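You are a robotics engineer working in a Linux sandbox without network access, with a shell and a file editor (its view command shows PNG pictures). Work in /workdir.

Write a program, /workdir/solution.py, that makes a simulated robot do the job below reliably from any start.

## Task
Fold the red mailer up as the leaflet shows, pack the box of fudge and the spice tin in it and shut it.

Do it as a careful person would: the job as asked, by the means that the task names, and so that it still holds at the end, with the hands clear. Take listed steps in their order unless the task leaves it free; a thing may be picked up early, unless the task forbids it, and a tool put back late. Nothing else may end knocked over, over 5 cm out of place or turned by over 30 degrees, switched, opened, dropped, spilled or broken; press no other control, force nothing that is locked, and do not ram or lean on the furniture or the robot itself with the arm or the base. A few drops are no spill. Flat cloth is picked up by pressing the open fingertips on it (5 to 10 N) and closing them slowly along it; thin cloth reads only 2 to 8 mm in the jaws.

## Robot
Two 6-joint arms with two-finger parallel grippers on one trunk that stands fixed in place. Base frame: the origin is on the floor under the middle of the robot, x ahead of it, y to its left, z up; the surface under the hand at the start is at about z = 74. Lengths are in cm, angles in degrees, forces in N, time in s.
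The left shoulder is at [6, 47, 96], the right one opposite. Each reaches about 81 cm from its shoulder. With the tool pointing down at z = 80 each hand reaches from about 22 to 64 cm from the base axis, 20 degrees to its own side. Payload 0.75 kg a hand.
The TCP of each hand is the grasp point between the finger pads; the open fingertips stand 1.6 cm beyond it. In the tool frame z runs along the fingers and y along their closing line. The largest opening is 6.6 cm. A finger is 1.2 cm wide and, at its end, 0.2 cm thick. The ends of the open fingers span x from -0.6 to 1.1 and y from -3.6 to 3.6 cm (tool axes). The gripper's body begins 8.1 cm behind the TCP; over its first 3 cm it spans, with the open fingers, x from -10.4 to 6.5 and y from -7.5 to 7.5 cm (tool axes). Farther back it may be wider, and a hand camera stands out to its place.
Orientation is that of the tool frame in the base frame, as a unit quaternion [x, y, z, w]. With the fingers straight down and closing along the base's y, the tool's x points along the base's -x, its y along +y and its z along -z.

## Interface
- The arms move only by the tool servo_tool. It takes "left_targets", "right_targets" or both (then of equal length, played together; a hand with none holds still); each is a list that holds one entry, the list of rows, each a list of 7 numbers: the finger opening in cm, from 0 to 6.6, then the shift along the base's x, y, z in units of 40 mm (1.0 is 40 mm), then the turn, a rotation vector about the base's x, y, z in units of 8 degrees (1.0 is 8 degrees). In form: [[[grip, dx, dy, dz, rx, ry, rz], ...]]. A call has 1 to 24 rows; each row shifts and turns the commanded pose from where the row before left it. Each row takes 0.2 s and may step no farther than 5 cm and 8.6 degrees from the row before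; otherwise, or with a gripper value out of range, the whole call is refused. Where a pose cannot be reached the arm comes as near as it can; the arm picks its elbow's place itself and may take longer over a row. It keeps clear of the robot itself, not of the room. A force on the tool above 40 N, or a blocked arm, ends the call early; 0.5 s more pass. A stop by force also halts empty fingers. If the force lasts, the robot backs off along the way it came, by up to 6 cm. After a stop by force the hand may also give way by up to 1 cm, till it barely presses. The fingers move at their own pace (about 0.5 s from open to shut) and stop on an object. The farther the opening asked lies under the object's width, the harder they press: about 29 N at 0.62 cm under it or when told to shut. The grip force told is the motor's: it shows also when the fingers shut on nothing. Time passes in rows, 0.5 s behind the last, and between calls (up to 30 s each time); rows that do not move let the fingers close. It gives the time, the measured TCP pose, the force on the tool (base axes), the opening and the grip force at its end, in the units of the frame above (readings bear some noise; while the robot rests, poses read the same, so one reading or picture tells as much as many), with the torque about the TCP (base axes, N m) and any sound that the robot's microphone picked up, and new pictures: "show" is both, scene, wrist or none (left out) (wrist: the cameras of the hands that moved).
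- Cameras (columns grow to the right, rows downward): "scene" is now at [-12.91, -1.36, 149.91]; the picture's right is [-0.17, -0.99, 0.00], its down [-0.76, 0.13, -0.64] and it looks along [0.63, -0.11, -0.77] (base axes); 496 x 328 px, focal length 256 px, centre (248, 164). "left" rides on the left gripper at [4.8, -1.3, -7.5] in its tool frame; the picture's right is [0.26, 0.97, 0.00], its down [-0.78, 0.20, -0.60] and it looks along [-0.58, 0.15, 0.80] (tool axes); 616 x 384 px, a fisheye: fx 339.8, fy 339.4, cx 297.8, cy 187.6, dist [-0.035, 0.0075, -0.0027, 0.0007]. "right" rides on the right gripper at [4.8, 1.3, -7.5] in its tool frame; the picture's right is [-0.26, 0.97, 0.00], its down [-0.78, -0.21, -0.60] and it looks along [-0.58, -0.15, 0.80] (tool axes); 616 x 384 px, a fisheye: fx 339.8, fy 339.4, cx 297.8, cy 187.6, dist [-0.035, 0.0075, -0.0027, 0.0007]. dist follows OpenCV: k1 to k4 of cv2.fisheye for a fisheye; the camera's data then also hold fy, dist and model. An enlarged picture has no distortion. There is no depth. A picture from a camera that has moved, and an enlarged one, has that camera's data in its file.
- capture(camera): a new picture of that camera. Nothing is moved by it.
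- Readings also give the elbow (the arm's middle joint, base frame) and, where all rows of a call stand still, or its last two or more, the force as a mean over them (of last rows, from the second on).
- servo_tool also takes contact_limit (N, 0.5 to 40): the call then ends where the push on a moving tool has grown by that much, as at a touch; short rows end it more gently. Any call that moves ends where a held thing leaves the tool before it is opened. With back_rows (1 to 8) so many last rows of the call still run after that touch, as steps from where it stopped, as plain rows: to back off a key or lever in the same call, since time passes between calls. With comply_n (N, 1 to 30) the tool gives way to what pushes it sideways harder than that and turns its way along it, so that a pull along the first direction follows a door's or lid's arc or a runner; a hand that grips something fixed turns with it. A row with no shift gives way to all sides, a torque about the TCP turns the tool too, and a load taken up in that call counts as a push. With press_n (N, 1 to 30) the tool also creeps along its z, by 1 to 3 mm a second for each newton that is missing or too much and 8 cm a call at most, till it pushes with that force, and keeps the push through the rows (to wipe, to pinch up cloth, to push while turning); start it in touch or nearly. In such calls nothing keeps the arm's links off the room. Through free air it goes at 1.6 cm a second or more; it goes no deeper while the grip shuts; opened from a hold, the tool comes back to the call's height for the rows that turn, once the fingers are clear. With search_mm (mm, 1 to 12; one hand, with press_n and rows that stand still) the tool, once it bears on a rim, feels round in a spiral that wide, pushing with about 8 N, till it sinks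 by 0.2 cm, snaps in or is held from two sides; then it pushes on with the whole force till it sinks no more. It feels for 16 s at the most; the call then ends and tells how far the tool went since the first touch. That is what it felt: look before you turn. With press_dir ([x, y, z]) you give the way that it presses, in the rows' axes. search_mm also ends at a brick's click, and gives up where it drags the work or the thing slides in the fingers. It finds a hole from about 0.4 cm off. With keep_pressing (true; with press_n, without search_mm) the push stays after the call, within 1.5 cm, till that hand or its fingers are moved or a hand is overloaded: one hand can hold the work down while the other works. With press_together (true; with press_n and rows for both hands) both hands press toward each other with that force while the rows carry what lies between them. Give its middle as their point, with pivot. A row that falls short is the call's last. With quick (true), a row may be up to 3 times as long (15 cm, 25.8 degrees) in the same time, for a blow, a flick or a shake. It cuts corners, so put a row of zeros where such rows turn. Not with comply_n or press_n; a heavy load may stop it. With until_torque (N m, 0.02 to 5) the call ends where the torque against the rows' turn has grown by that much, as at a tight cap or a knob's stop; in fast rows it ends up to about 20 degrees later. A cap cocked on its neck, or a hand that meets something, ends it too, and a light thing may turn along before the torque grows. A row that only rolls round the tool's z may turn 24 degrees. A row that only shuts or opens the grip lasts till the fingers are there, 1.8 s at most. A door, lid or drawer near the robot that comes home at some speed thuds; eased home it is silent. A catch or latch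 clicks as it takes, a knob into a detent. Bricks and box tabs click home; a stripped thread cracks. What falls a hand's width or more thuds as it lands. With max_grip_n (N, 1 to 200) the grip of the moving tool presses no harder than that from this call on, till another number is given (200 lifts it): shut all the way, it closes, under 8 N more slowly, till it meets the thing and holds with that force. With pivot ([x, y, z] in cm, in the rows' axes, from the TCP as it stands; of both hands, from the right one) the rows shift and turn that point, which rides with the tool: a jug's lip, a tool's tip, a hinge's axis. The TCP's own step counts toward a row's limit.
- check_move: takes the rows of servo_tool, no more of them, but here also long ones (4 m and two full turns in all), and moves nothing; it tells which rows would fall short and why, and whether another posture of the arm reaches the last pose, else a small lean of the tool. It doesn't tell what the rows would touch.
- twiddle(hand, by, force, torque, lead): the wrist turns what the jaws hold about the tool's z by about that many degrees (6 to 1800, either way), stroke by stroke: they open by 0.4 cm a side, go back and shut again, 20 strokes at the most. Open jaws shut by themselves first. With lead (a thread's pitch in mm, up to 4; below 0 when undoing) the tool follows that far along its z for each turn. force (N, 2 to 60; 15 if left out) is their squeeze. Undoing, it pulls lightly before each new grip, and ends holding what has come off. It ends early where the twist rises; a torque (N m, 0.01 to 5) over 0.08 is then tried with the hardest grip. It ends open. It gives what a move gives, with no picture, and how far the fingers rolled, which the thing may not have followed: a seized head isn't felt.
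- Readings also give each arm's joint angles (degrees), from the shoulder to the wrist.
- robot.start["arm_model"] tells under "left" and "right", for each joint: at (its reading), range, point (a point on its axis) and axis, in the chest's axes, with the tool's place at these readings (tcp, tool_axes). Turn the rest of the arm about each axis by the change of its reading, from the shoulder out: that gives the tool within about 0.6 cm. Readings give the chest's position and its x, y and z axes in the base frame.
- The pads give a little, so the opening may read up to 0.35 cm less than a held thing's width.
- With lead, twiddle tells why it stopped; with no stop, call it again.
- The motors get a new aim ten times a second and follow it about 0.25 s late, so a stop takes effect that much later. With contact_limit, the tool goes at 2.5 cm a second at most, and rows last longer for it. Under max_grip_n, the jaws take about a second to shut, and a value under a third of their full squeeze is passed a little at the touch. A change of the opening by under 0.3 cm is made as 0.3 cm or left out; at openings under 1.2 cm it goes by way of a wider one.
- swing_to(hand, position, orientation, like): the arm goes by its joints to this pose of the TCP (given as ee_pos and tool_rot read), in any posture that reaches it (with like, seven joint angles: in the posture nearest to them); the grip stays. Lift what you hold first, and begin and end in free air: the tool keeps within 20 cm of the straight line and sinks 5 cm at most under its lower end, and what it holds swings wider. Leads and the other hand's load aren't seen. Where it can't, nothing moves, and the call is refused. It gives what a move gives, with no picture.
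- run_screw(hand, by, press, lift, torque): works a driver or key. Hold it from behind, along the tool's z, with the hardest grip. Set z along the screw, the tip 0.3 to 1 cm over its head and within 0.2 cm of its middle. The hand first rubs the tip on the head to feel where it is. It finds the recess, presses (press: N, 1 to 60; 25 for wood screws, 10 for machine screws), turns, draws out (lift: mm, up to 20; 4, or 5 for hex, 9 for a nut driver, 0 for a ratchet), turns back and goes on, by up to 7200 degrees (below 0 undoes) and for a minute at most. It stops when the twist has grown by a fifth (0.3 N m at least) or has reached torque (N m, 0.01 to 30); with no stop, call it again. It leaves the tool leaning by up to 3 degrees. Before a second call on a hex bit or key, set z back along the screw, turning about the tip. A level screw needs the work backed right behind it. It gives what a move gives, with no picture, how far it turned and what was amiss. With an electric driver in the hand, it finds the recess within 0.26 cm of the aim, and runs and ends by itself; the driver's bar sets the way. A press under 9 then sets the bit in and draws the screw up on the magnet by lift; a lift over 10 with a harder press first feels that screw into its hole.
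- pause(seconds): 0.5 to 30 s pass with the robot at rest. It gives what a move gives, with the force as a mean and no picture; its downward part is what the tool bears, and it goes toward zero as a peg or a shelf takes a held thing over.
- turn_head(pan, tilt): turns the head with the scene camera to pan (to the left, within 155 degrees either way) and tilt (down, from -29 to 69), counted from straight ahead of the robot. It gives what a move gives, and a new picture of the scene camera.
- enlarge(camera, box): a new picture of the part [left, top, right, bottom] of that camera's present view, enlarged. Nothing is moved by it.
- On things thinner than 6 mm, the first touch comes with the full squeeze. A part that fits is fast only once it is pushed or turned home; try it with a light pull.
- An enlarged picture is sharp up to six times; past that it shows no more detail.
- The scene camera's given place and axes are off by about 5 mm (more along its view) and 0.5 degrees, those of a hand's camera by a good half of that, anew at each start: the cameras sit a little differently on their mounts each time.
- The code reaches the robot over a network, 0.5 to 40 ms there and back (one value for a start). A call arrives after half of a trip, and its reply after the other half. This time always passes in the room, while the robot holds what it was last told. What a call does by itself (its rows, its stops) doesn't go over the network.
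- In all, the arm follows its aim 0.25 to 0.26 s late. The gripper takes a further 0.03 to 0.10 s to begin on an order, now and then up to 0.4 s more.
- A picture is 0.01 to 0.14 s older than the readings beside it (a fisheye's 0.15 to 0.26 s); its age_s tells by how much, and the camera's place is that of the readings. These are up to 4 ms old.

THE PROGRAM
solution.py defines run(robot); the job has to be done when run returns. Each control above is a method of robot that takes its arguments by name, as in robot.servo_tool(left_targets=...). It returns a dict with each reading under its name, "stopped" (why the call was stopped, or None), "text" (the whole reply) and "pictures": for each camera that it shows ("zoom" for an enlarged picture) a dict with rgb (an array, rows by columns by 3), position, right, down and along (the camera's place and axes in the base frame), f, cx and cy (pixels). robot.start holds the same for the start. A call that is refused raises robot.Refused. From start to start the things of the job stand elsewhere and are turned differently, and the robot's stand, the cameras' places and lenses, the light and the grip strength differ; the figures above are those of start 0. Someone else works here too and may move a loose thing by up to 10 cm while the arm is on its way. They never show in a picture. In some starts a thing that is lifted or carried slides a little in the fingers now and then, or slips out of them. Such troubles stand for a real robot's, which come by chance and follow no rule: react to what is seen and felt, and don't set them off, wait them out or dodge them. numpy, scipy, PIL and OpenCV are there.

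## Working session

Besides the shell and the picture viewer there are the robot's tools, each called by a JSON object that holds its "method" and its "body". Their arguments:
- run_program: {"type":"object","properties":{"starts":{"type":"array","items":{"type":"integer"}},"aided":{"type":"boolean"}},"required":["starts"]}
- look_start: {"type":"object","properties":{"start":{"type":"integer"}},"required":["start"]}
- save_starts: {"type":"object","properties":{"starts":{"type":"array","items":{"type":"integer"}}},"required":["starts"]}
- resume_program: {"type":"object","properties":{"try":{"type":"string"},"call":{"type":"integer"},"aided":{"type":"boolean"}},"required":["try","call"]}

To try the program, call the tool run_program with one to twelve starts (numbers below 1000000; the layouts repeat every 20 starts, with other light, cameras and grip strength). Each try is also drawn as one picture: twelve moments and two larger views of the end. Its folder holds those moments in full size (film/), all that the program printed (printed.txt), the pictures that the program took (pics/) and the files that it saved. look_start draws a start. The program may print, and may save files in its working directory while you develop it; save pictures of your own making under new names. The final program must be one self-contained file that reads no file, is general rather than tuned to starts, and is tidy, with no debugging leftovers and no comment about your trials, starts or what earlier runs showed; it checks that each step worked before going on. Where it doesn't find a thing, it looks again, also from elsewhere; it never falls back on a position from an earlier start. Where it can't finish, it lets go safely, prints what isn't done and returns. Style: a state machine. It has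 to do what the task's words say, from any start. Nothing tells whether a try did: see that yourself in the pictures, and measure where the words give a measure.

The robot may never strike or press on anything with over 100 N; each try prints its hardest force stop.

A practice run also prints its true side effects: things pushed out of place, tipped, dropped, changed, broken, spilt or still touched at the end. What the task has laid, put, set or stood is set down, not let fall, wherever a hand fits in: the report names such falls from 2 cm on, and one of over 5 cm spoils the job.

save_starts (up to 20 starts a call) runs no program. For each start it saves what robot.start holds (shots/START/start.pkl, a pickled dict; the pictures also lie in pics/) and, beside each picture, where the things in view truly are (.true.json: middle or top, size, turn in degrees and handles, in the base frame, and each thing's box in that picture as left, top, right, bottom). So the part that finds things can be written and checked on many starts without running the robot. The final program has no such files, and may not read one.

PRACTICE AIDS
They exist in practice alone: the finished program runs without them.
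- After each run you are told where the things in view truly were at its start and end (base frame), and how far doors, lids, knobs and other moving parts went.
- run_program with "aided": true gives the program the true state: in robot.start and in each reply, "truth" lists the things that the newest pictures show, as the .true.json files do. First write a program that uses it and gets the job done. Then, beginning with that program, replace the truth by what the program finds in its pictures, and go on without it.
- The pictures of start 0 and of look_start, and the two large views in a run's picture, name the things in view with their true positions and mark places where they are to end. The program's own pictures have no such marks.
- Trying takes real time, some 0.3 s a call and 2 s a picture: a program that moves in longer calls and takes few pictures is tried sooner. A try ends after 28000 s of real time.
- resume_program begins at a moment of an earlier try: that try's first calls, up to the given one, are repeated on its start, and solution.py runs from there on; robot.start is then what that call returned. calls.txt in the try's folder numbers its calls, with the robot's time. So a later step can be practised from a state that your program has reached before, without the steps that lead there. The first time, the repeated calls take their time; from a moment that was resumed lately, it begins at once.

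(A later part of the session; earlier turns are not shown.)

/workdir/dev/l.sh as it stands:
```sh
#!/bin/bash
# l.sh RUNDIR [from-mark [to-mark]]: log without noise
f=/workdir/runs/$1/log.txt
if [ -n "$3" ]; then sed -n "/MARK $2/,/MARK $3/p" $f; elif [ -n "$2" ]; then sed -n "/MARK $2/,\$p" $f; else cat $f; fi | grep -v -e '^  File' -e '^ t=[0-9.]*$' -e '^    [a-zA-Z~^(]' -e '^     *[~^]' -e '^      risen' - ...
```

```bash
cd /workdir; ls runs/053_start156/pics | head -30; ls runs/053_start159/pics | head -20; cat dev/mont.py; cat src/d_calib.py src/e_eyes.py
```

```text
000_left.json
000_left.png
000_right.json
000_right.png
000_scene.json
000_scene.png
001_scene.json
001_scene.png
002_left.json
002_left.png
002_right.json
002_right.png
003_left.json
003_left.png
003_right.json
003_right.png
005_left.json
005_left.png
005_right.json
005_right.png
006_left.json
006_left.png
006_right.json
006_right.png
008_left.json
008_left.png
008_right.json
008_right.png
011_zoom.json
011_zoom.png
000_left.json
000_left.png
000_right.json
000_right.png
000_scene.json
000_scene.png
001_scene.json
001_scene.png
003_left.json
003_left.png
003_right.json
003_right.png
005_left.json
005_left.png
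005_right.json
005_right.png
006_left.json
006_left.png
006_right.json
006_right.png
import sys,cv2,numpy as np,os
# usage: mont.py out cols scale files...
out=sys.argv[1]; cols=int(sys.argv[2]); sc=float(sys.argv[3]); fs=sys.argv[4:]
ims=[cv2.imread(f) for f in fs]
ims=[cv2.resize(i,None,fx=sc,fy=sc,interpolation=cv2.INTER_CUBIC if sc>1 else cv2.INTER_AREA) for i in ims]
H=max(i.shape[0] for i in ims); W=max(i.shape[1] for i in ims)
rows=(len(ims)+cols-1)//cols
M=np.zeros((rows*H,cols*W,3),np.uint8)
for k,(i,f) in enumerate(zip(ims,fs)):
    cv2.putText(i,os.path.basename(f)[:-4],(3,14),0,0.5,(0,255,255),1)
    M[k//cols*H:k//cols*H+i.shape[0],k%cols*W:k%cols*W+i.shape[1]]=i
cv2.imwrite(out,M)

# --------------------------------------------------------------------------
# Cameras and calibration against the flat blank
# --------------------------------------------------------------------------
def project(camera, points):
    """Pixel places of points."""
    d = np.asarray(points) - camera["position"]
    x, y, z = d @ camera["right"], d @ camera["down"], d @ camera["along"]
    if camera.get("model") == "fisheye":
        r = np.hypot(x, y) + 1e-9
        angle = np.arctan2(r, z)
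        scale = angle * np.polyval([*camera["dist"][::-1], 1.0], angle * angle) / r
        return np.stack([camera["cx"] + camera["f"] * x * scale, camera["cy"] + camera["fy"] * y * scale], -1) - 0.5
    z = np.maximum(z, 1e-3)
    return np.stack([camera["cx"] + camera["f"] * x / z, camera["cy"] + camera["f"] * y / z], -1) - 0.5


def shifted(camera, x):
    """The camera moved by x[:3] and turned about its own place by the rotation vector x[3:]."""
    R = from_rotvec(x[3:])
    return {**camera, "position": np.asarray(camera["position"]) + x[:3],
            **{axis: R @ np.asarray(camera[axis]) for axis in ("right", "down", "along")}}


def in_axes(camera, p, R):
    """The camera as given in the axes R that stand at p."""
    return {**camera, "position": R.T @ (camera["position"] - p), **{axis: R.T @ camera[axis] for axis in ("right", "down", "along")}}


def sample(image, xy):
    return cv2.remap(image, xy[..., 0].astype("f4"), xy[..., 1].astype("f4"), cv2.INTER_LINEAR,
                     borderMode=cv2.BORDER_CONSTANT, borderValue=np.nan)


def is_red(rgb):
    return (rgb[..., 0] - rgb[..., 1] > 0.22 * (rgb[..., 0] + rgb[..., 1] + 20)) & (rgb[..., 2] > 0.55 * rgb[..., 1])


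def is_green(rgb):
    return (rgb[..., 1] > 1.06 * rgb[..., 0]) & (rgb[..., 1] > 0.92 * rgb[..., 2]) & (rgb[..., 1] > 45)


def is_hand(rgb):
    return (np.ptp(rgb, axis=-1) < 0.3 * rgb.max(-1) + 6) & (rgb.max(-1) < 125) & ~is_green(rgb)


def is_backdrop(rgb):
    return (rgb[..., 0] - rgb[..., 1] < 0.08 * (rgb[..., 0] + rgb[..., 1] + 20)) & ~is_hand(rgb)


def redness(rgb):
    return ((rgb[..., :1] - rgb[..., 1:2]) / (rgb[..., :1] + rgb[..., 1:2] + 20)) * 150


def smoothed(picture, gains=1.0):
    """The picture with a smoothed and colour-balanced image, in which overexposed parts stay white."""
    return {**picture, **{key: np.array(picture[key], float) for key in ("position", "right", "down", "along")},
            "image": cv2.GaussianBlur(np.minimum(picture["rgb"] * gains, 255 * np.min(gains)).astype("f4"), (0, 0), 0.7)}


def find_edges(camera, points, tangents, outward, reach, inside, outside, measure=None):
    """Search across some edges for a step from one kind of colour to another.

    Returns which of the points have one, where it lies in the picture, and the direction across it.
    """
    start = project(camera, points)
    along = project(camera, points + 0.02 * tangents) - start
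    across = np.stack([along[:, 1], -along[:, 0]], 1) / (np.linalg.norm(along, axis=1, keepdims=True) + 1e-9)
    across *= np.sign(((project(camera, points + 0.02 * outward) - start) * across).sum(1, keepdims=True))
    steps = np.arange(-reach - 3, reach + 3.1, 0.5)
    colours = sample(camera["image"], start[:, None] + steps[None, :, None] * across[:, None])
    values = measure(colours) if measure else colours
    k = np.arange(len(steps) - 12)
    score = np.nan_to_num(np.linalg.norm(values[:, k + 8] - values[:, k + 4], axis=-1))
    score *= inside(colours[:, k]) * outside(colours[:, k + 12]) * np.exp(-0.5 * (steps[k + 6] / (0.8 * reach)) ** 2)
    found = np.flatnonzero(score.max(1) > 6)
    best = score.argmax(1)[found]
    part = values[found[:, None], best[:, None] + np.arange(13)]
    rise = part[:, :1] - part[:, -1:]
    share = np.clip(((part - part[:, -1:]) * rise).sum(-1) / ((rise * rise).sum(-1) + 1e-9), 0, 1)
    return found, start[found] + (steps[best] + 0.5 * (np.nansum(share, 1) - 0.5))[:, None] * across[found], across[found]


def fit_to_edges(camera, rim, reaches, doubt, *colours):
    """The shift of a camera that lays a rim (points, tangents, outward) on its edges, and the fit's weight matrix."""
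    x = np.zeros(6)
    for reach in reaches:
        found, edge, across = find_edges(shifted(camera, x), *rim, reach, *colours)
        if len(found) < 28:
            return None
        blur = max(0.5, reach / 10)
        x, weight, errors = robust_fit(lambda y: ((project(shifted(camera, y), rim[0][found]) - edge) * across).sum(1) / blur,
                                       x, doubt, (4, 2))
    return (x, weight) if np.median(np.abs(errors)) < 1.4 else None


def finger_rim():
    """The edges of the open fingers' ends, in tool axes."""
    rim = []
    for s in (-1, 1):
        for start, way, outward, lengths in (
            ((-0.08, 3.3, 1.6), (1, 0, 0), (0, 0, 1), np.linspace(0.2, 0.85, 6)),
            ((-0.1, 3.3, 1.6), (-0.36, 0.1, -1), (-1, 0, 0), np.linspace(0.3, 4.5, 12)),
            ((0.86, 3.6, 1.6), (0.203, 0.43, -1), (1, 0, 0), np.linspace(0.4, 3.0, 8)),
        ):
            rim += [np.array([np.add(start, np.multiply(way, d)), way, outward]) * [1, s, 1] for d in lengths]
    return tuple(np.swapaxes(rim, 0, 1))


def find_mount(hand, views):
    """How a hand's camera sits on its mount, from the open fingers in its pictures."""
    fits = [fit_to_edges(in_axes(picture, *forward(hand, q)), finger_rim(), (24, 16, 10, 6, 4, 3),
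                         [0.25] * 3 + [0.25] * 3, is_hand, lambda rgb: ~is_hand(rgb)) for q, picture in views]
    fits = [fit[0] for fit in fits if fit is not None]
    return np.median(fits, 0) if fits else np.zeros(6)


def fit_to_blank(camera, blank, reaches=(45, 40, 30, 20, 12, 8, 5, 4, 4), doubt=(3, 3, 3, 6, 6, 6)):
    rim = blank.edges(camera["position"], blank.silhouette(camera["position"]))
    return fit_to_edges(camera, rim, reaches, doubt, is_red, is_green, redness)


def camera_change(camera, other):
    """The shift that takes one camera's place and axes to another's."""
    axes = [np.column_stack([c[axis] for axis in ("right", "down", "along")]) for c in (camera, other)]
    return np.r_[other["position"] - camera["position"], to_rotvec(axes[1] @ axes[0].T)]


def calibrate(rig, views, blank):
    """Find the arms' errors, the scene camera's error and the blank's place from (camera name, joints, picture) views.

    Returns the blank, the scene camera's shift and how many views of each camera agree with them.
    """
    fitted = []
    for name, q, picture in views:
        fit = fit_to_blank(picture, blank, *([(24, 16, 12, 8, 5, 4), [2.0] * 6] if name == "scene" else []))
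        if fit is not None:
            spread = 2 * np.linalg.inv(fit[1]) + np.diag([0.03**2] * 3 + [0.1**2] * 3)
            fitted.append((name, q, picture, fit[0], np.linalg.cholesky(np.linalg.inv(spread)).T))
    mounts = {hand: find_mount(hand, [view[1:] for view in views if view[0] == hand]) for hand in HANDS}
    doubt = np.r_[np.tile([0.7, 0.7, 0.7, 2.5, 2.5, 3] + [0.3] * 3 + [0.15] * 3 + [0.15] * 3, 2), [0.5] * 6, 2.0, 2.0, 3.0]

    def misfit(x):
        for hand, own in zip(HANDS, (x[:15], x[15:30])):
            rig[hand].zero, rig[hand].base, rig[hand].tool = own[:6], own[6:9], own[9:12]
            rig[hand].mount = mounts[hand] + np.r_[0, 0, 0, own[12:]]
        out, turn = [], rot_z(x[38])
        for name, q, picture, seen, weight in fitted:
            camera = shifted(picture, x[30:36]) if name == "scene" else rig[name].camera(picture, q)
            camera = in_axes(camera, blank.at(0, 0) + [x[36], x[37], 0] - turn @ blank.at(0, 0), turn)
            out.append(weight @ (camera_change(picture, camera) - seen))
        return np.concatenate(out)

    x, _, errors = robust_fit(misfit, np.zeros(39), doubt, (100, 10, 3))
    errors = np.abs(errors).reshape(-1, 6).max(1)
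    good = {name: sum(f[0] == name and e < 6 for f, e in zip(fitted, errors)) for name in (*HANDS, "scene")}
    return blank.changed(x[36:]), x[30:36], good


def track(mailer, cameras, doubts, slack, loose):
    """Fit the mailer's silhouette to some pictures.

    doubts: how far each camera may be off; slack: how far the mailer may have moved (cm);
    loose: how far some creases may be off. Returns the mailer, each camera's shift and its count of fitting edge points.
    """
    names, first = list(loose), 3 + len(loose)
    doubt = np.concatenate([[slack, slack, 5 * slack], list(loose.values()), *doubts])

    def state(y):
        return (mailer.changed(y[:3], {name: mailer.angles[name] + d for name, d in zip(names, y[3:])}),
                [shifted(camera, shift) for camera, shift in zip(cameras, y[first:].reshape(-1, 6))])

    def misfit(y):
        m, seen = state(y)
        return np.concatenate([((project(camera, m.edges(camera["position"], which)[0]) - edge) * across).sum(1) / blur
                               for camera, (which, edge, across) in zip(seen, matches)])

    x = np.zeros(len(doubt))
    for reach in [r for r in (2.4, 1.8, 1.3, 0.9, 0.6, 0.4, 0.25, 0.15, 0.15) if r <= max(0.6, 1.5 * slack)]:
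        m, seen = state(x)
        matches, blur = [], max(1.0, 4 * reach)
        for camera in seen:
            which = m.silhouette(camera["position"])
            rim = m.edges(camera["position"], which)
            pixels = reach * camera["f"] / np.percentile(np.linalg.norm(rim[0] - camera["position"], axis=1), 25)
            found, edge, across = find_edges(camera, *rim, int(np.clip(pixels, 3, 45)), is_red, is_backdrop, redness)
            matches.append((which[found], edge, across))
        x, _, errors = robust_fit(misfit, x, doubt, (1.5,))
    errors = np.split(np.abs(errors), np.cumsum([len(match[0]) for match in matches]))
    return state(x)[0], x[first:].reshape(-1, 6), [int((e < 1.5).sum()) for e in errors[:-1]]


def covered(mailer, camera):
    """Which pixels of a picture the mailer would fill."""
    mask, points = np.zeros(camera["image"].shape[:2], np.uint8), mailer.edges(camera["position"])[0]
    pixels = np.round(4 * np.clip(project(camera, points), -2000, 3000)).astype(np.int32)
    ahead = (points - camera["position"]) @ camera["along"] > 0.5
    for k in range(len(PANELS)):
        if (ahead & (EDGE_PANEL == k)).sum() > 2:
            cv2.fillPoly(mask, [pixels[ahead & (EDGE_PANEL == k)]], 1, shift=2)
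    return mask


def best_match(options, cameras, cost=lambda m: 0):
    """The one of some mailers that best fills the red of some pictures."""
    votes = [is_red(camera["image"]) * 1.0 - is_backdrop(camera["image"]) for camera in cameras]
    return max(options, key=lambda m: sum(vote[covered(m, camera) > 0].sum() for vote, camera in zip(votes, cameras)) - cost(m))


def scan(mailer, cameras, name, span):
    """The mailer with one crease at its best angle within a span."""
    angles = mailer.angles[name] + np.arange(-span, span + 1, 2.5)
    return best_match([mailer.changed(angles={name: angle}) for angle in angles[angles > -4]], cameras,
                      lambda m: 3 * abs(m.angles[name] - mailer.angles[name]))


def mismatch(mailer, camera):
    """The share of the mailer's expected picture in which the table is seen instead."""
    mask = covered(mailer, camera) > 0
    red, green = is_red(camera["image"])[mask].sum(), is_green(camera["image"])[mask].sum()
    return green / (red + green + 1)


Fit = namedtuple("Fit", "mailer shifts counts mismatch")


class Eyes:
    """The cameras, with their errors taken out."""

    def __init__(self, rig):
        self.rig = rig
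        self.head = None
        self.shift = np.zeros(6)
        self.gains = dict.fromkeys(("scene", *HANDS), 1.0)

    def turn_head(self, pan, tilt):
        self.head, self.shift = smoothed(self.rig.call("turn_head", pan=pan, tilt=tilt)["pictures"]["scene"]), np.zeros(6)
        return self.head

    def scene(self):
        return shifted(smoothed(self.rig.call("capture", camera="scene")["pictures"]["scene"], self.gains["scene"]), self.shift)

    def zoom(self, centre, radius):
        """An enlarged picture round a point."""
        camera, (rows, columns) = shifted(self.head, self.shift), self.head["rgb"].shape[:2]
        x, y = project(camera, centre)
        r = camera["f"] * radius / ((centre - camera["position"]) @ camera["along"])
        box = [max(0, x - 1.5 * r), max(0, y - r), min(columns, x + 1.5 * r), min(rows, y + r)]
        picture = self.rig.call("enlarge", camera="scene", box=[int(round(b)) for b in box])["pictures"]["zoom"]
        return shifted(smoothed(picture, self.gains["scene"]), self.shift)

    def hand(self, hand):
        picture = smoothed(self.rig.call("capture", camera=hand)["pictures"][hand], self.gains[hand])
        return self.rig[hand].camera(picture, self.rig[hand].q)

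    def calibrate(self, blank, aside):
        """Look at the flat blank from several sides with both hands, which end at the poses `aside`; returns where it lies."""
        rig, centre = self.rig, blank.at(0, 2)
        self.shift, self.gains, views = np.zeros(6), dict.fromkeys(self.gains, 1.0), []
        for roll, inward, ahead, height in ((0, 0, 0, 90), (55, 0, 10, 86), (55, 25, -10, 88), (-35, 10, -15, 85), (-35, -15, 15, 89)):
            goals = {}
            for hand in HANDS:
                s = -MIRROR[hand]
                R = rot_x(-s * inward) @ rot_y(ahead) @ rot_z(-s * roll) @ tool_frame(-UP, [0, 1, 0])
                p = np.array([max(centre[0] - 1 - 3 * (roll < 0), PLATFORM_EDGE + 8), centre[1] + s * (16 if roll > 0 else 12), height])
                for _ in range(30):
                    if rig[hand].can_reach([(p, R, OPEN)], 6):
                        break
                    p = p + unit((np.array([36, 26 * s, height]) - p))
                goals[hand] = (p, R, OPEN)
            rig.travel(goals, settle=2, show="wrist")
            views += [(hand, rig[hand].q.copy(), smoothed(rig.reply["pictures"][hand])) for hand in HANDS]
        rig.travel(aside)
        views.append(("scene", None, self.zoom(blank.at(0, 7), 24)))
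        blank, self.shift, good = calibrate(rig, views, blank)
        print("   calibration", good)  # dev
        if min(good["left"], good["right"]) < 3 or not good["scene"]:
            raise Trouble("could not calibrate the cameras on the blank")
        for name in self.gains:
            gains = [table_gains(picture if name == "scene" else rig[name].camera(picture, q), blank) for own, q, picture in views if own == name]
            self.gains[name] = np.median([g for g in gains if g is not None] or [np.ones(3)], 0)
        return blank

    def fit_mailer(self, mailer, views, slack, loose):
        """Fit the mailer to a new enlarged picture and some hands' views; returns what `track` does, and the mismatch."""
        cameras = [self.zoom(mailer.at(0, 5, 2), 20), *views]
        for name, doubt in loose.items():
            if doubt > 6:
                mailer = scan(mailer, cameras, name, 2.5 * doubt)
        doubts = [[0.03] * 6] + [[0.2] * 3 + [0.15] * 3] * len(views)
        mailer, shifts, counts = track(mailer, cameras, doubts, slack, {name: min(doubt, 6) for name, doubt in loose.items()})
        return Fit(mailer, shifts, counts, mismatch(mailer, cameras[0]))

    def follow_mailer(self, mailer, hands, slack, loose):
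        """Where the mailer is now; each hand that looks also corrects its own place."""
        views = [self.hand(hand) for hand in hands]
        fit = self.fit_mailer(mailer, views, slack, loose)
        if fit.counts[0] < 95 or fit.mismatch > 0.12:
            print("   poor fit", fit.counts, f1(fit.mismatch, 2))  # dev
            found = find_mailer(self.scene(), mailer, 42)
            if found:
                fit = max(fit, self.fit_mailer(found, views, 1.5, loose), key=lambda fit: fit.counts[0])
        self.last = fit[1:]  # dev
        if fit.counts[0] < 55:
            raise Trouble("lost sight of the mailer")
        for hand, view, shift, count in zip(hands, views, fit.shifts[1:], fit.counts[1:]):
            arm = self.rig[hand]
            if count >= 25:
                arm.base = arm.base + shift[:3] + np.cross(np.radians(shift[3:]), arm.tips - view["position"])
        return fit.mailer
```

```bash
cd /workdir; cat src/d_sight.py; sed -n '1,112p' src/a_core.py
```

```text
# --------------------------------------------------------------------------
# Finding the blank, the free table and the things to pack
# --------------------------------------------------------------------------
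CELL = 0.5
MAP_X, MAP_Y = np.arange(10, 90, CELL), np.arange(-55, 70, CELL)
TABLE_COLOUR = np.array([140.0, 168.0, 152.0])


def is_table(rgb):
    green = rgb[..., 1:2] / (rgb[..., ::2] + 1)
    return ((green > [1.11, 1.045]) & (green < [1.34, 1.35])).all(-1)


def is_cream(rgb):
    return (rgb[..., 0] > 0.93 * rgb[..., 1]) & (rgb[..., 0] < 1.35 * rgb[..., 1]) & (rgb[..., 1] > 100)


def is_blue(rgb):
    return (rgb[..., 2] > 1.22 * rgb[..., 1] + 6) & (rgb[..., 2] > 1.3 * rgb[..., 0])


def shade(rgb):
    """Hue and brightness, on scales that do not depend on the exposure."""
    logs = 100 * np.log(rgb + 8)
    return logs - logs[..., 1:2] * [1.0, 0.6, 1.0]


def top_view(camera, height=0.0):
    """The picture laid out on a level plane over the table, one pixel a map cell; unseen cells are NaN."""
    points = np.stack(np.meshgrid(MAP_X, MAP_Y, [TABLE + height], indexing="ij"), -1)[:, :, 0]
    ahead = (points - camera["position"]) @ camera["along"] > 1.0
    return np.where(ahead[..., None], sample(camera["image"], project(camera, points)), np.nan)


def stamp(outlines, yaw, radius):
    """Some outlines, turned, as a square of map cells round their origin."""
    half = int(radius / CELL)
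    fine = np.zeros((4 * (2 * half + 1),) * 2, np.uint8)
    for outline in outlines:
        cells = (np.array(outline) @ rot_z(yaw)[:2, :2].T / CELL + half + 0.5) * 4 - 0.5
        cv2.fillPoly(fine, [np.round(cells[:, ::-1] * 16).astype(np.int32)], 255, shift=4)
    return cv2.resize(fine, None, fx=0.25, fy=0.25, interpolation=cv2.INTER_AREA).astype("f4") / 255


def grown(cells, by):
    size = 2 * int(round(by / CELL)) + 1
    return cv2.dilate(cells, cv2.getStructuringElement(cv2.MORPH_ELLIPSE, (size, size)))


def overlap(cells, shape):
    """For each place of a stamp on the map, the sum of the cells below it."""
    return cv2.filter2D(np.nan_to_num(cells).astype("f4"), -1, shape, borderType=cv2.BORDER_CONSTANT)


def best_place(yaws, scores):
    """(score, x, y, yaw) at the peak of the maps scores(yaw)."""
    peaks = [(cv2.minMaxLoc(scores(yaw)), yaw) for yaw in yaws]
    (_, score, _, (column, row)), yaw = max(peaks, key=lambda peak: peak[0][1])
    return score, MAP_X[row], MAP_Y[column], float(yaw)


def find_mailer(camera, mailer, turn):
    """Where on the table the mailer lies, turned by `turn` at most from how it was, or None."""
    view, eye = top_view(camera), camera["position"]
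    red, other = is_red(view), is_backdrop(view)

    def scores(yaw):
        corners = Mailer(mailer.x, mailer.y, yaw, mailer.angles).corners()
        shadows = [eye + (points - eye) * (TABLE - eye[2]) / (points[:, 2:] - eye[2]) - mailer.at(0, 0) for points in corners]
        shape = stamp([shadow[:, :2] for shadow in shadows], 0, 36)
        return (overlap(red, 2 * shape - grown(shape, 2.5)) - overlap(other, shape)) / shape.sum()

    yaw = best_place(mailer.yaw + np.arange(-turn, turn + 1, 6), scores)[3]
    score, x, y, yaw = best_place(np.arange(yaw - 4, yaw + 5), scores)
    return Mailer(x, y, wrap(yaw + 90) - 90, mailer.angles) if score > 0.3 else None


def table_gains(picture, blank):
    """Factors that give the table round the blank its usual colour, or None."""
    points, _, normals = blank.edges(picture["position"], blank.silhouette(picture["position"]))
    colours = sample(picture["image"], project(picture, np.array([points + gap * normals for gap in (1.5, 3, 5)]))).reshape(-1, 3)
    colours = colours[(colours[:, 1] > colours[:, 0]) & (colours[:, 1] > 70) & (colours[:, 1] < 250)]
    return TABLE_COLOUR / np.median(colours, 0) if len(colours) > 40 else None


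Goods = namedtuple("Goods", "name outline width height squeeze colour")
FUDGE = Goods("box of fudge", ((4.9, 2.6), (-4.9, 2.6), (-4.9, -2.6), (4.9, -2.6)), 5.2, 1.9, 7.0, is_cream)
TIN = Goods("spice tin", tuple((2.8 * cosd(a), 2.8 * sind(a)) for a in range(0, 360, 10)), 5.6, 1.9, 12.0, is_blue)


class Item:
    """One of the goods, with its middle at p and its axes R; the fingers close along its y."""

    def __init__(self, goods, p, R):
        self.goods, self.p, self.R = goods, np.asarray(p, float), R

    @classmethod
    def lying(cls, goods, x, y, yaw):
        return cls(goods, [x, y, TABLE + goods.height / 2], rot_z(yaw))

    @property
    def yaw(self):
        return np.degrees(np.arctan2(self.R[1, 0], self.R[0, 0]))

    @property
    def corners(self):
        return self.p + np.pad(self.goods.outline, ((0, 0), (0, 1))) @ self.R.T

    @property
    def points(self):
        """Points along its upper and lower rim."""
        rim = np.array([a + (b - a) * f for a, b, _ in outline_edges(self.goods.outline)
                        for f in np.arange(0, 1, 1 / np.ceil(np.linalg.norm(b - a)))])
        return self.p + np.concatenate([np.c_[rim, np.full(len(rim), z * self.goods.height)] for z in (-0.5, 0.5)]) @ self.R.T

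    def changed(self, x):
        """Shifted by x[:3] and turned by x[3:], both in its own axes."""
        return Item(self.goods, self.p + self.R @ x[:3], self.R @ from_rotvec(x[3:]))

    def silhouette(self, eye):
        """Points, tangents and outward directions along the outline that an eye above sees, in the item's axes."""
        eye, rim = (eye - self.p) @ self.R, []
        for a, b, normal in outline_edges(self.goods.outline):
            facing = normal @ (eye[:2] - a) > 0
            count = max(1, int(np.linalg.norm(b - a) / 0.3))
            rim += [((*(a + (b - a) * f), self.goods.height * (0.5 - facing)), (*(b - a), 0), (*normal, -1.0 * facing))
                    for f in (np.arange(count) + 0.5) / count]
        return np.swapaxes(np.array(rim), 0, 1)


def disc(point, radius):
    return np.hypot(MAP_X[:, None] - point[0], MAP_Y - point[1]) < radius


def find_item(camera, goods, region):
    """Where one of the goods lies within some map cells, or None."""
    view = top_view(camera, 0.7 * goods.height)
    like, table = goods.colour(view), is_green(view) | is_red(view)
    hidden = ~(like | table) & ~(view.max(-1) > 95)
    _, labels, sizes, _ = cv2.connectedComponentsWithStats(like.astype(np.uint8), connectivity=4)
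    large = like & (sizes[labels, cv2.CC_STAT_AREA] * CELL**2 > 160)

    def scores(yaw):
        shape = stamp([goods.outline], yaw, 9)
        ring = grown(shape, 2.5) - grown(shape, 1.0)
        area = shape.sum() - 0.7 * np.minimum(overlap(hidden, shape), 0.5 * shape.sum())
        fill = overlap(like - 0.5 * large, shape) / area
        if goods is TIN:
            fill = np.minimum(fill + overlap(view.min(-1) > 130, stamp([np.array(goods.outline) * 0.7], 0, 9)) / area, 4 * fill)
        around = (0.4 * overlap(table, ring) - overlap(like, ring)) / ring.sum()
        return ((fill - overlap(table, shape) / area + around) * region).astype("f4")

    score, *place = best_place(range(0, 180, 8) if goods is FUDGE else [0], scores)
    SCORES.append((score, *place))  # dev
    return Item.lying(goods, *place) if score > (0.7 if goods is FUDGE else 0.55) else None


SCORES = []  # dev


def fit_item(camera, item, doubt):
    """The item moved so that its outline lies on the edges in a picture, or None."""
    x, like = np.zeros(6), item.goods.colour
    pixels = camera["f"] / np.linalg.norm(item.p - camera["position"])
    size = 2 * int(0.17 * pixels) + 1
    camera = {**camera, "image": cv2.morphologyEx(camera["image"], cv2.MORPH_CLOSE, cv2.getStructuringElement(cv2.MORPH_ELLIPSE, (size, size)))}

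    def beyond(rgb):
        return (~like(rgb) | (rgb[..., 1] < 120) & (rgb[..., 1] > rgb[..., 0])) & ~(is_hand(rgb) & (rgb[..., 2] > 0.92 * rgb[..., 1])) & ~is_blue(rgb)

    def misfit(y):
        seen = item.changed(y)
        return ((project(camera, seen.p + points[found] @ seen.R.T) - edge) * across).sum(1) / max(0.7, 0.15 * reach * pixels)

    for reach in [r for r in (1.6, 1.1, 0.7, 0.4, 0.25, 0.25) if r <= 1.6 * max(doubt[:3])]:
        seen = item.changed(x)
        points, tangents, outward = seen.silhouette(camera["position"])
        found, edge, across = find_edges(camera, seen.p + points @ seen.R.T, tangents @ seen.R.T, outward @ seen.R.T, int(np.clip(reach * pixels, 3, 60)),
                                         like, beyond, shade)
        if len(found) < 0.25 * len(points):
            return None
        x, _, errors = robust_fit(misfit, x, np.maximum(doubt, 1e-3), (1.5,))
    return item.changed(x) if np.median(np.abs(errors)) < 1.6 else None


def footprint(outlines):
    """The map cells below some outlines."""
    cells = np.zeros((len(MAP_X), len(MAP_Y)), np.uint8)
    for outline in outlines:
        cv2.fillPoly(cells, [np.round((np.asarray(outline)[:, 1::-1] - [MAP_Y[0], MAP_X[0]]) / CELL).astype(np.int32)], 1)
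    return cells


class Distances:
    """How far places lie outside some map cells; below 0 inside them."""

    def __init__(self, cells):
        outside, inside = (cv2.distanceTransform(np.pad(part.astype(np.uint8), 1, constant_values=edge), cv2.DIST_L2, 5)[1:-1, 1:-1]
                           for part, edge in ((cells == 0, 1), (cells > 0, 0)))
        self.values = CELL * np.minimum(outside - inside, 200)

    def __call__(self, points):
        cells = np.round((np.asarray(points)[..., :2] - [MAP_X[0], MAP_Y[0]]) / CELL).astype(int)
        return self.values[tuple(np.moveaxis(np.clip(cells, 0, np.array(self.values.shape) - 1), -1, 0))]


class Room:
    """The table top, and the things on it that must be left alone."""

    def __init__(self, camera, blank, items=()):
        view, below = top_view(camera), footprint(blank.corners())
        own = (grown(below, 1.0) | grown(footprint([item.corners for item in items]), 2.5)) > 0
        table = cv2.morphologyEx((is_table(view) | own).astype(np.uint8), cv2.MORPH_OPEN, np.ones((5, 5), np.uint8))
        labels = cv2.connectedComponents(table, connectivity=4)[1]
        table = (labels == np.bincount(labels[below > 0]).argmax()) & is_table(view) | (below > 0) & is_red(view)
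        self.past_edge = Distances(cv2.fillConvexPoly(np.zeros_like(below), cv2.convexHull(cv2.findNonZero(table.astype(np.uint8))), 1))
        other = ~(is_green(view) & (view[..., 1] > 1.1 * view[..., 0]) | own)
        things = other & ((self.past_edge.values < -1.0) | (view[..., 1] > 140) & (MAP_X[:, None] > 50))
        self.to_things = Distances(grown(cv2.morphologyEx(things.astype(np.uint8), cv2.MORPH_OPEN, np.ones((7, 7), np.uint8)), 1.0) & other)
        self.top = (self.past_edge.values < 0) & (MAP_X[:, None] < 76)

    def gap(self, points):
        """How far some points keep from the things on the table."""
        return float((self.to_things(points) + 0.15 * np.clip(points[:, 2] - TABLE, 0, 15)).min()) - CELL / 2
import re
from collections import namedtuple
from contextlib import contextmanager
from functools import lru_cache

import cv2
import numpy as np
from scipy.spatial.distance import cdist
from scipy.spatial.transform import Rotation

# --------------------------------------------------------------------------
# Geometry (cm and degrees throughout)
# --------------------------------------------------------------------------
TABLE = 74.0
UP = np.array([0.0, 0.0, 1.0])
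HANDS = ("left", "right")


class Trouble(Exception):
    """A step did not go as planned."""


def unit(v):
    v = np.asarray(v, float)
    return v / np.linalg.norm(v)


def sind(a):
    return np.sin(np.radians(a))


def cosd(a):
    return np.cos(np.radians(a))


def wrap(a, period=360.0):
    return (a + period / 2) % period - period / 2


def rot_x(a):
    c, s = cosd(a), sind(a)
    return np.array([[1, 0, 0], [0, c, -s], [0, s, c]])


def rot_y(a):
    c, s = cosd(a), sind(a)
    return np.array([[c, 0, s], [0, 1, 0], [-s, 0, c]])


def rot_z(a):
    c, s = cosd(a), sind(a)
    return np.array([[c, -s, 0], [s, c, 0], [0, 0, 1]])


def from_rotvec(w):
    return cv2.Rodrigues(np.radians(np.asarray(w, float)))[0]


def to_rotvec(R):
    return np.degrees(Rotation.from_matrix(R).as_rotvec())


def robust_fit(misfit, x, doubt, widths):
    """Gauss-Newton steps on misfit(x), with x near zero by `doubt` and misfits beyond `widths` counting less.

    Returns x, its weight matrix and the misfits.
    """
    doubt = np.asarray(doubt, float)
    for width in widths:
        r = misfit(x)
        J = np.column_stack([(misfit(x + 1e-3 * d) - r) / 1e-3 for d in np.diag(doubt)])
        step = np.zeros(len(x))
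        for _ in range(6):
            weight = 1 / (1 + ((r + J @ step) / width) ** 2)
            H = J.T @ (weight[:, None] * J) + np.eye(len(x))
            step = -np.linalg.solve(H, J.T @ (weight * r) + x / doubt)
        x = x + step * doubt
    return x, H / np.outer(doubt, doubt), misfit(x)


def tool_frame(z, y):
    """Tool axes with the fingers along z and closing as nearly along y as can be."""
    z = unit(z)
    y = unit(np.asarray(y, float) - z * (z @ y))
    return np.column_stack([np.cross(y, z), y, z])


def steps_between(a, b, step, turn):
    need = max(np.linalg.norm(b[0] - a[0]) / step, np.linalg.norm(to_rotvec(b[1] @ a[1].T)) / turn)
    return max(1, int(np.ceil(need - 1e-6)))


def through(poses, step=1.0, turn=6.0):
    """Poses (p, R, opening) on straight lines through some poses, the first left out."""
    way = []
    for a, b in zip(poses, poses[1:]):
        n, w = steps_between(a, b, step, turn), to_rotvec(b[1] @ a[1].T)
        way += [(a[0] + (b[0] - a[0]) * f, from_rotvec(w * f) @ a[1], a[2] + (b[2] - a[2]) * f) for f in np.arange(1, n + 1) / n]
    return way


def moved(pose, shift, opening=None):
    return pose[0] + shift, pose[1], pose[2] if opening is None else opening


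# --------------------------------------------------------------------------
# Arm kinematics
# --------------------------------------------------------------------------
MIRROR = {"left": -1.0, "right": 1.0}
SHOULDER = {"left": np.array([6.0, 47.0, 96.0]), "right": np.array([6.0, -47.0, 96.0])}
UPPER_ARM = np.array([6.0, 0.0, 30.0])
FOREARM = 30.0
```

```bash
cd /workdir; ls runs/053_start156/pics/*zoom.png | head -3; ls runs/053_start159/pics/*zoom.png | head -2; python3 dev/mont.py /tmp/m.png 2 1 runs/053_start156/pics/001_scene.png runs/053_start159/pics/001_scene.png $(ls runs/053_start156/pics/*zoom.png | head -2) $(ls runs/053_start159/pics/*zoom.png | head -1) runs/053_start156/pics/003_left.png
```

```text
runs/053_start156/pics/011_zoom.png
runs/053_start156/pics/014_zoom.png
runs/053_start156/pics/016_zoom.png
runs/053_start159/pics/012_zoom.png
runs/053_start159/pics/028_zoom.png
```

View /tmp/m.png

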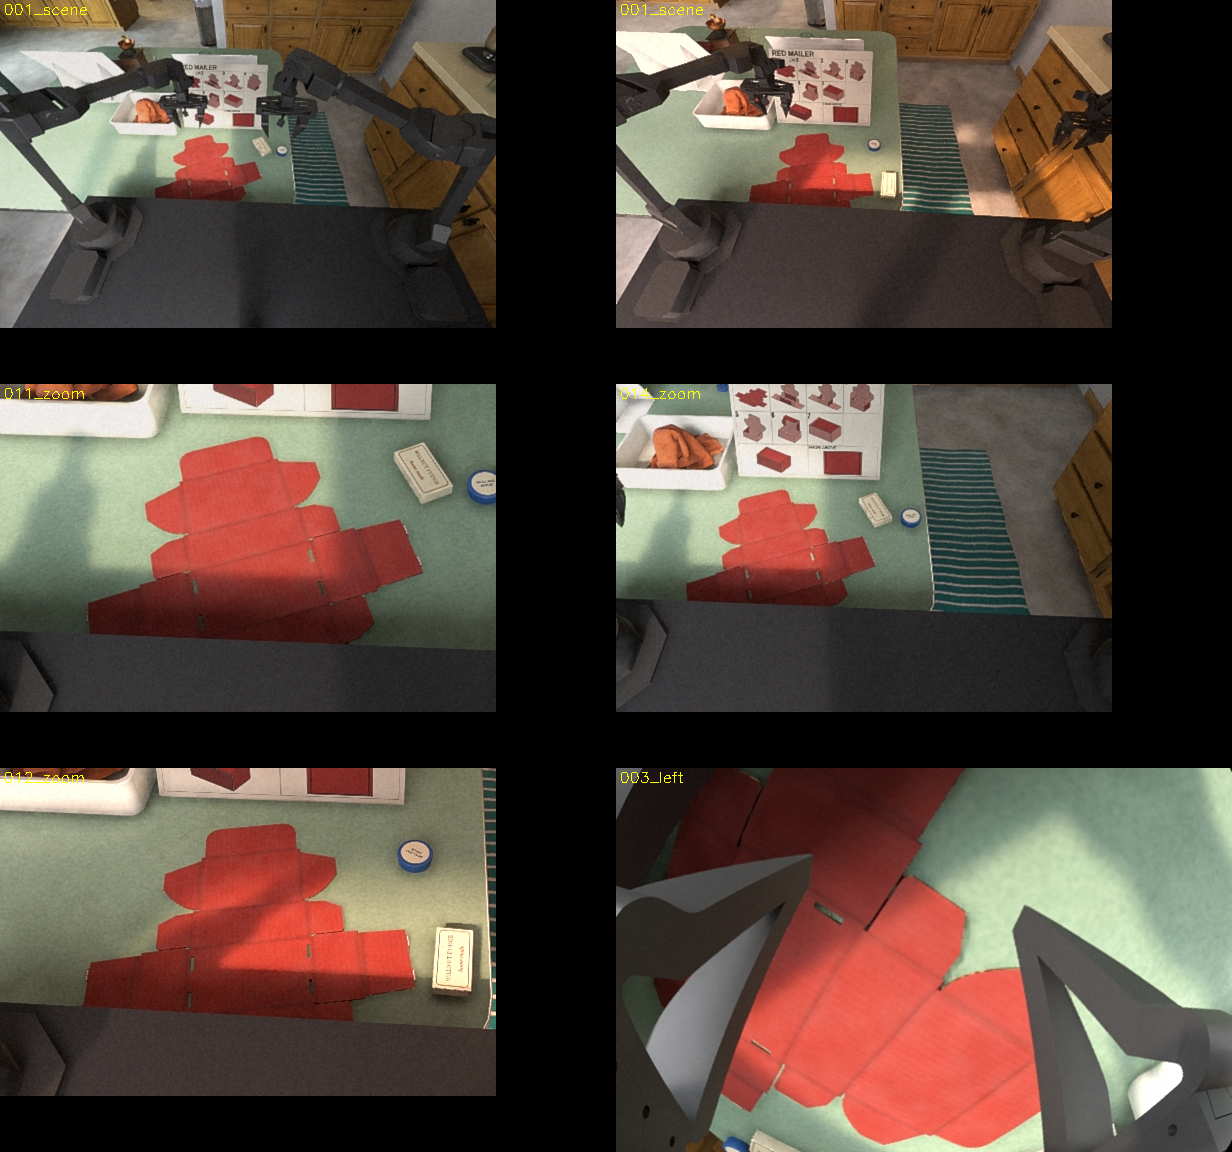

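{"method": "save_starts", "body": {"starts": [200,201,202,203,204,205,206,207,208,209,210,211,212,213,214,215,216,217,218,219]}}

```text
shots/200: start.pkl, pics/000_scene.true.json, pics/000_right.true.json, pics/000_left.true.json
shots/201: start.pkl, pics/000_scene.true.json, pics/000_right.true.json, pics/000_left.true.json
shots/202: start.pkl, pics/000_scene.true.json, pics/000_right.true.json, pics/000_left.true.json
shots/203: start.pkl, pics/000_scene.true.json, pics/000_right.true.json, pics/000_left.true.json
shots/204: start.pkl, pics/000_scene.true.json, pics/000_right.true.json, pics/000_left.true.json
shots/205: start.pkl, pics/000_scene.true.json, pics/000_right.true.json, pics/000_left.true.json
shots/206: start.pkl, pics/000_scene.true.json, pics/000_right.true.json, pics/000_left.true.json
shots/207: start.pkl, pics/000_scene.true.json, pics/000_right.true.json, pics/000_left.true.json
shots/208: start.pkl, pics/000_scene.true.json, pics/000_right.true.json, pics/000_left.true.json
shots/209: start.pkl, pics/000_scene.true.json, pics/000_right.true.json, pics/000_left.true.json
shots/210: start.pkl, pics/000_scene.true.json, pics/000_right.true.json, pics/000_left.true.json
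shots/211: start.pkl, pics/000_scene.true.json, pics/000_right.true.json, pics/000_left.true.json
shots/212: start.pkl, pics/000_scene.true.json, pics/000_right.true.json, pics/000_left.true.json
shots/213: start.pkl, pics/000_scene.true.json, pics/000_right.true.json, pics/000_left.true.json
shots/214: start.pkl, pics/000_scene.true.json, pics/000_right.true.json, pics/000_left.true.json
shots/215: start.pkl, pics/000_scene.true.json, pics/000_right.true.json, pics/000_left.true.json
shots/216: start.pkl, pics/000_scene.true.json, pics/000_right.true.json, pics/000_left.true.json
shots/217: start.pkl, pics/000_scene.true.json, pics/000_right.true.json, pics/000_left.true.json
shots/218: start.pkl, pics/000_scene.true.json, pics/000_right.true.json, pics/000_left.true.json
shots/219: start.pkl, pics/000_scene.true.json, pics/000_right.true.json, pics/000_left.true.json
```

```bash
cd /workdir; W=200 dev/l.sh 053_start152 shut_lid | grep -v -e ^sweeping | sed -e 's/|| dge[^|]*//' -e 's/|| tin[^|]*//' | cut -c1-200 | head -48
```

```text
#### MARK shut_lid t 948.9 call 567 wall 2407 cpu 22 (34.3 2.3 -80.9)
   look  34.36 2.56 -80.5 moved 0.04 0.22 0.5 n=[222]  ERR 0.06 -0.14 0.5  || M=(34.3, 2.7, 74.2, -81, 0)
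carried t=966.0 | l (33.57 14.28 3.82) F(1 -4 0) g0.86 | r (30.81 -21.73 20.02) F(1 1 -0) g0.00 || M=(33.3, 6.1, 74.2, -95, 0)
   look  33.26 6.23 -95.6 moved -0.24 0.23 -0.6 n=[242]  ERR -0.04 0.13 -0.6  || M=(33.3, 6.1, 74.1, -95, 0) | inner L 96.6
lid held t=993.1 | l (39.09 10.51 12.68) F(1 -1 -0) g0.18 | r (30.81 -21.75 20.24) F(1 -1 -0) g0.00 || M=(33, 6.1, 74.2, -95, 0) | back
   look  33.02 6.23 -96.0 moved -0.24 0.01 -0.4 n=[194]  ERR 0.02 0.13 -1.0 
   look  32.87 6.48 -98.8 moved -0.14 0.25 -2.8 n=[203]  ERR 0.07 0.18 -0.8 lid -1/-1.2
   look  32.72 6.62 -100.2 moved -0.15 0.14 -1.3 n=[204]  ERR 0.02 0.22 -0.2 lid -2/-1.4
   look  33.06 6.45 -97.8 moved 0.34 -0.16 2.3 n=[200]  ERR 0.06 0.25 -0.8 lid -1/-1.2
wing pinched t=1013.1 | l (39.17 10.47 13.05) F(0 0 -4) g0.18 | r (37.71 0.90 12.68) F(4 2 0) g0.65 || M=(33.2, 6.2, 74.4, -97, 2) | wi
lid left t=1016.4 | l (40.52 21.20 12.82) F(2 -0 -3) g3.98 | r (37.58 0.89 12.62) F(2 2 1) g0.65 || M=(33.1, 6.3, 74.3, -99, 2) | lid -
   look  33.18 6.56 -99.1 moved 0.12 0.10 -1.3 n=[224]  ERR 0.08 0.26 -0.1 
   look  32.83 6.64 -98.7 moved -0.35 0.09 0.4 n=[204]  ERR 0.03 0.24 -0.7 lid -2/-1.9
   look  32.61 6.65 -97.6 moved -0.22 0.01 1.1 n=[208]  ERR 0.11 0.35 -0.6 lid -2/-1.9
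   look  32.62 6.62 -97.4 moved 0.00 -0.03 0.2 n=[215]  ERR 0.12 0.32 -0.4 lid -2/-1.9
wing pinched t=1028.6 | l (38.83 10.74 12.80) F(4 1 1) g0.49 | r (37.35 0.85 12.62) F(0 -1 -0) g0.65 || M=(32.7, 6.2, 74.3, -98, 1) | w
lid left t=1032.1 | l (39.53 20.48 12.73) F(-2 -0 1) g4.97 || M=(32.8, 6.3, 74.4, -98, 2) | wing L 92.7
   look  32.85 6.57 -98.5 moved 0.24 -0.05 -1.1 n=[215]  ERR 0.05 0.27 -0.5 
flap t=1051.9 | l (36.86 5.33 16.09) F(4 -3 3) g3.48 | r (37.43 0.87 12.75) F(0 1 0) g0.62 || M=(33, 6.1, 74.5, -101, 2) | flap 103.5 | 
   wedge lag (0.28 -0.16 0.27)
lid left t=1055.4 | l (36.60 5.31 15.98) F(2 -2 2) g3.43 | r (35.70 -8.59 12.72) F(3 2 -2) g5.04 || M=(33.4, 6.3, 74.1, -98, 0) | fla
   look  33.49 6.58 -98.8 moved 0.64 0.01 -0.3 n=[200]  ERR 0.09 0.28 -0.8 
   look r 33.50 6.58 -98.5 moved 0.01 0.01 0.3 n=[175, 23] (0.19 0.36 0.39) ERR 0.10 0.28 -0.5  | flap 94.3
wall top held t=1066.4 | l (36.51 5.34 16.11) F(1 -0 2) g3.43 | r (30.40 -1.15 6.73) F(-4 -4 14) g0.42 | back ear R 90.0 | flap 93.0 | front ear R 90.1 | inner R 88.1 | top R 92.2
   lead (0.24 0.54 -0.32)
lowering t=1074.8 | l (31.58 6.23 10.88) F(-3 -4 5) g3.93 | back 91.2 | flap 106.8 | inner R 86.4 | lid 44.5 | top R 94.0
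   lead (0.24 0.54 -0.32)
lowering t=1077.2 | l (31.56 6.45 9.52) F(-4 -1 6) g4.45 | flap 110.7 | lid 51.3
   lead (-0.26 0.26 -0.69)
lowering t=1082.6 | l (31.95 6.38 8.00) F(-0 4 12) g5.30 | r (30.40 -1.21 6.63) F(-3 -3 13) g0.26 | back 90.1 | flap 114.4 | lid 59.3
shutting t=1084.2 | l (30.86 6.50 8.32) F(3 2 4) g6.60 || M=(33.2, 6.5, 74.1, -97, 0) | flap 106.0 | inner R 85.5 | lid 58.6 | top R 
shutting t=1085.8 | l (30.56 6.51 8.44) F(5 7 15) g6.60 | r (30.40 -1.17 6.59) F(-6 -11 19) g0.10 | flap 105.3 | lid 64.7
#### MARK press_home t 1101.1 call 647 wall 2814 cpu 25 (33.5 6.6 -98.5)
   look  33.17 6.66 -97.1 moved -0.33 0.08 1.4 n=[170]  ERR 0.07 0.16 -0.1  || M=(33.1, 6.5, 74.2, -97, 0) | back 91.0 | flap 77.2 | 
pressed t=1126.8 | l (29.38 7.07 6.41) F(-0 -0 15) g0.00 | r (30.96 -21.74 20.29) F(-0 1 -1) g0.49 || M=(33.2, 6.5, 74.1, -97, 0) | f
   look  33.15 6.88 -97.6 moved -0.02 0.21 -0.6 n=[213]  ERR 0.05 0.28 0.4  || M=(33.1, 6.6, 74.1, -98, 0) | flap 54.1
lid seen 54 0.70 t=1131.8 | l (31.26 31.49 19.77) F(3 -2 -0) g0.00
Trouble at 'press the lid home': the lid did not stay down.
   at press_home
trouble t=1131.8
   look  33.14 6.89 -97.8 moved -0.01 0.01 -0.1 n=[243]  ERR 0.04 0.29 0.2 lid 56/?
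#### MARK press_home t 1138.1 call 666 wall 2910 cpu 26 (33.1 6.9 -97.8)
   look  33.15 6.89 -97.8 moved 0.01 0.00 -0.0 n=[242]  ERR 0.05 0.29 0.2 
pressed t=1164.4 | l (29.37 7.32 6.43) F(0 1 13) g0.00 | r (31.26 -21.13 20.16) F(-1 0 -0) g2.11 || M=(33.1, 6.5, 74.1, -97, 0) | fla
   look  33.11 6.77 -97.4 moved -0.03 -0.12 0.3 n=[214]  ERR 0.11 0.27 -0.4  || M=(33, 6.5, 74.1, -97, 0) | flap 54.1
lid seen 54 0.70 t=1169.4 | l (30.72 31.43 19.50) F(3 -2 0) g0.00
Trouble at 'press the lid home': the lid did not stay down.
   at press_home
```

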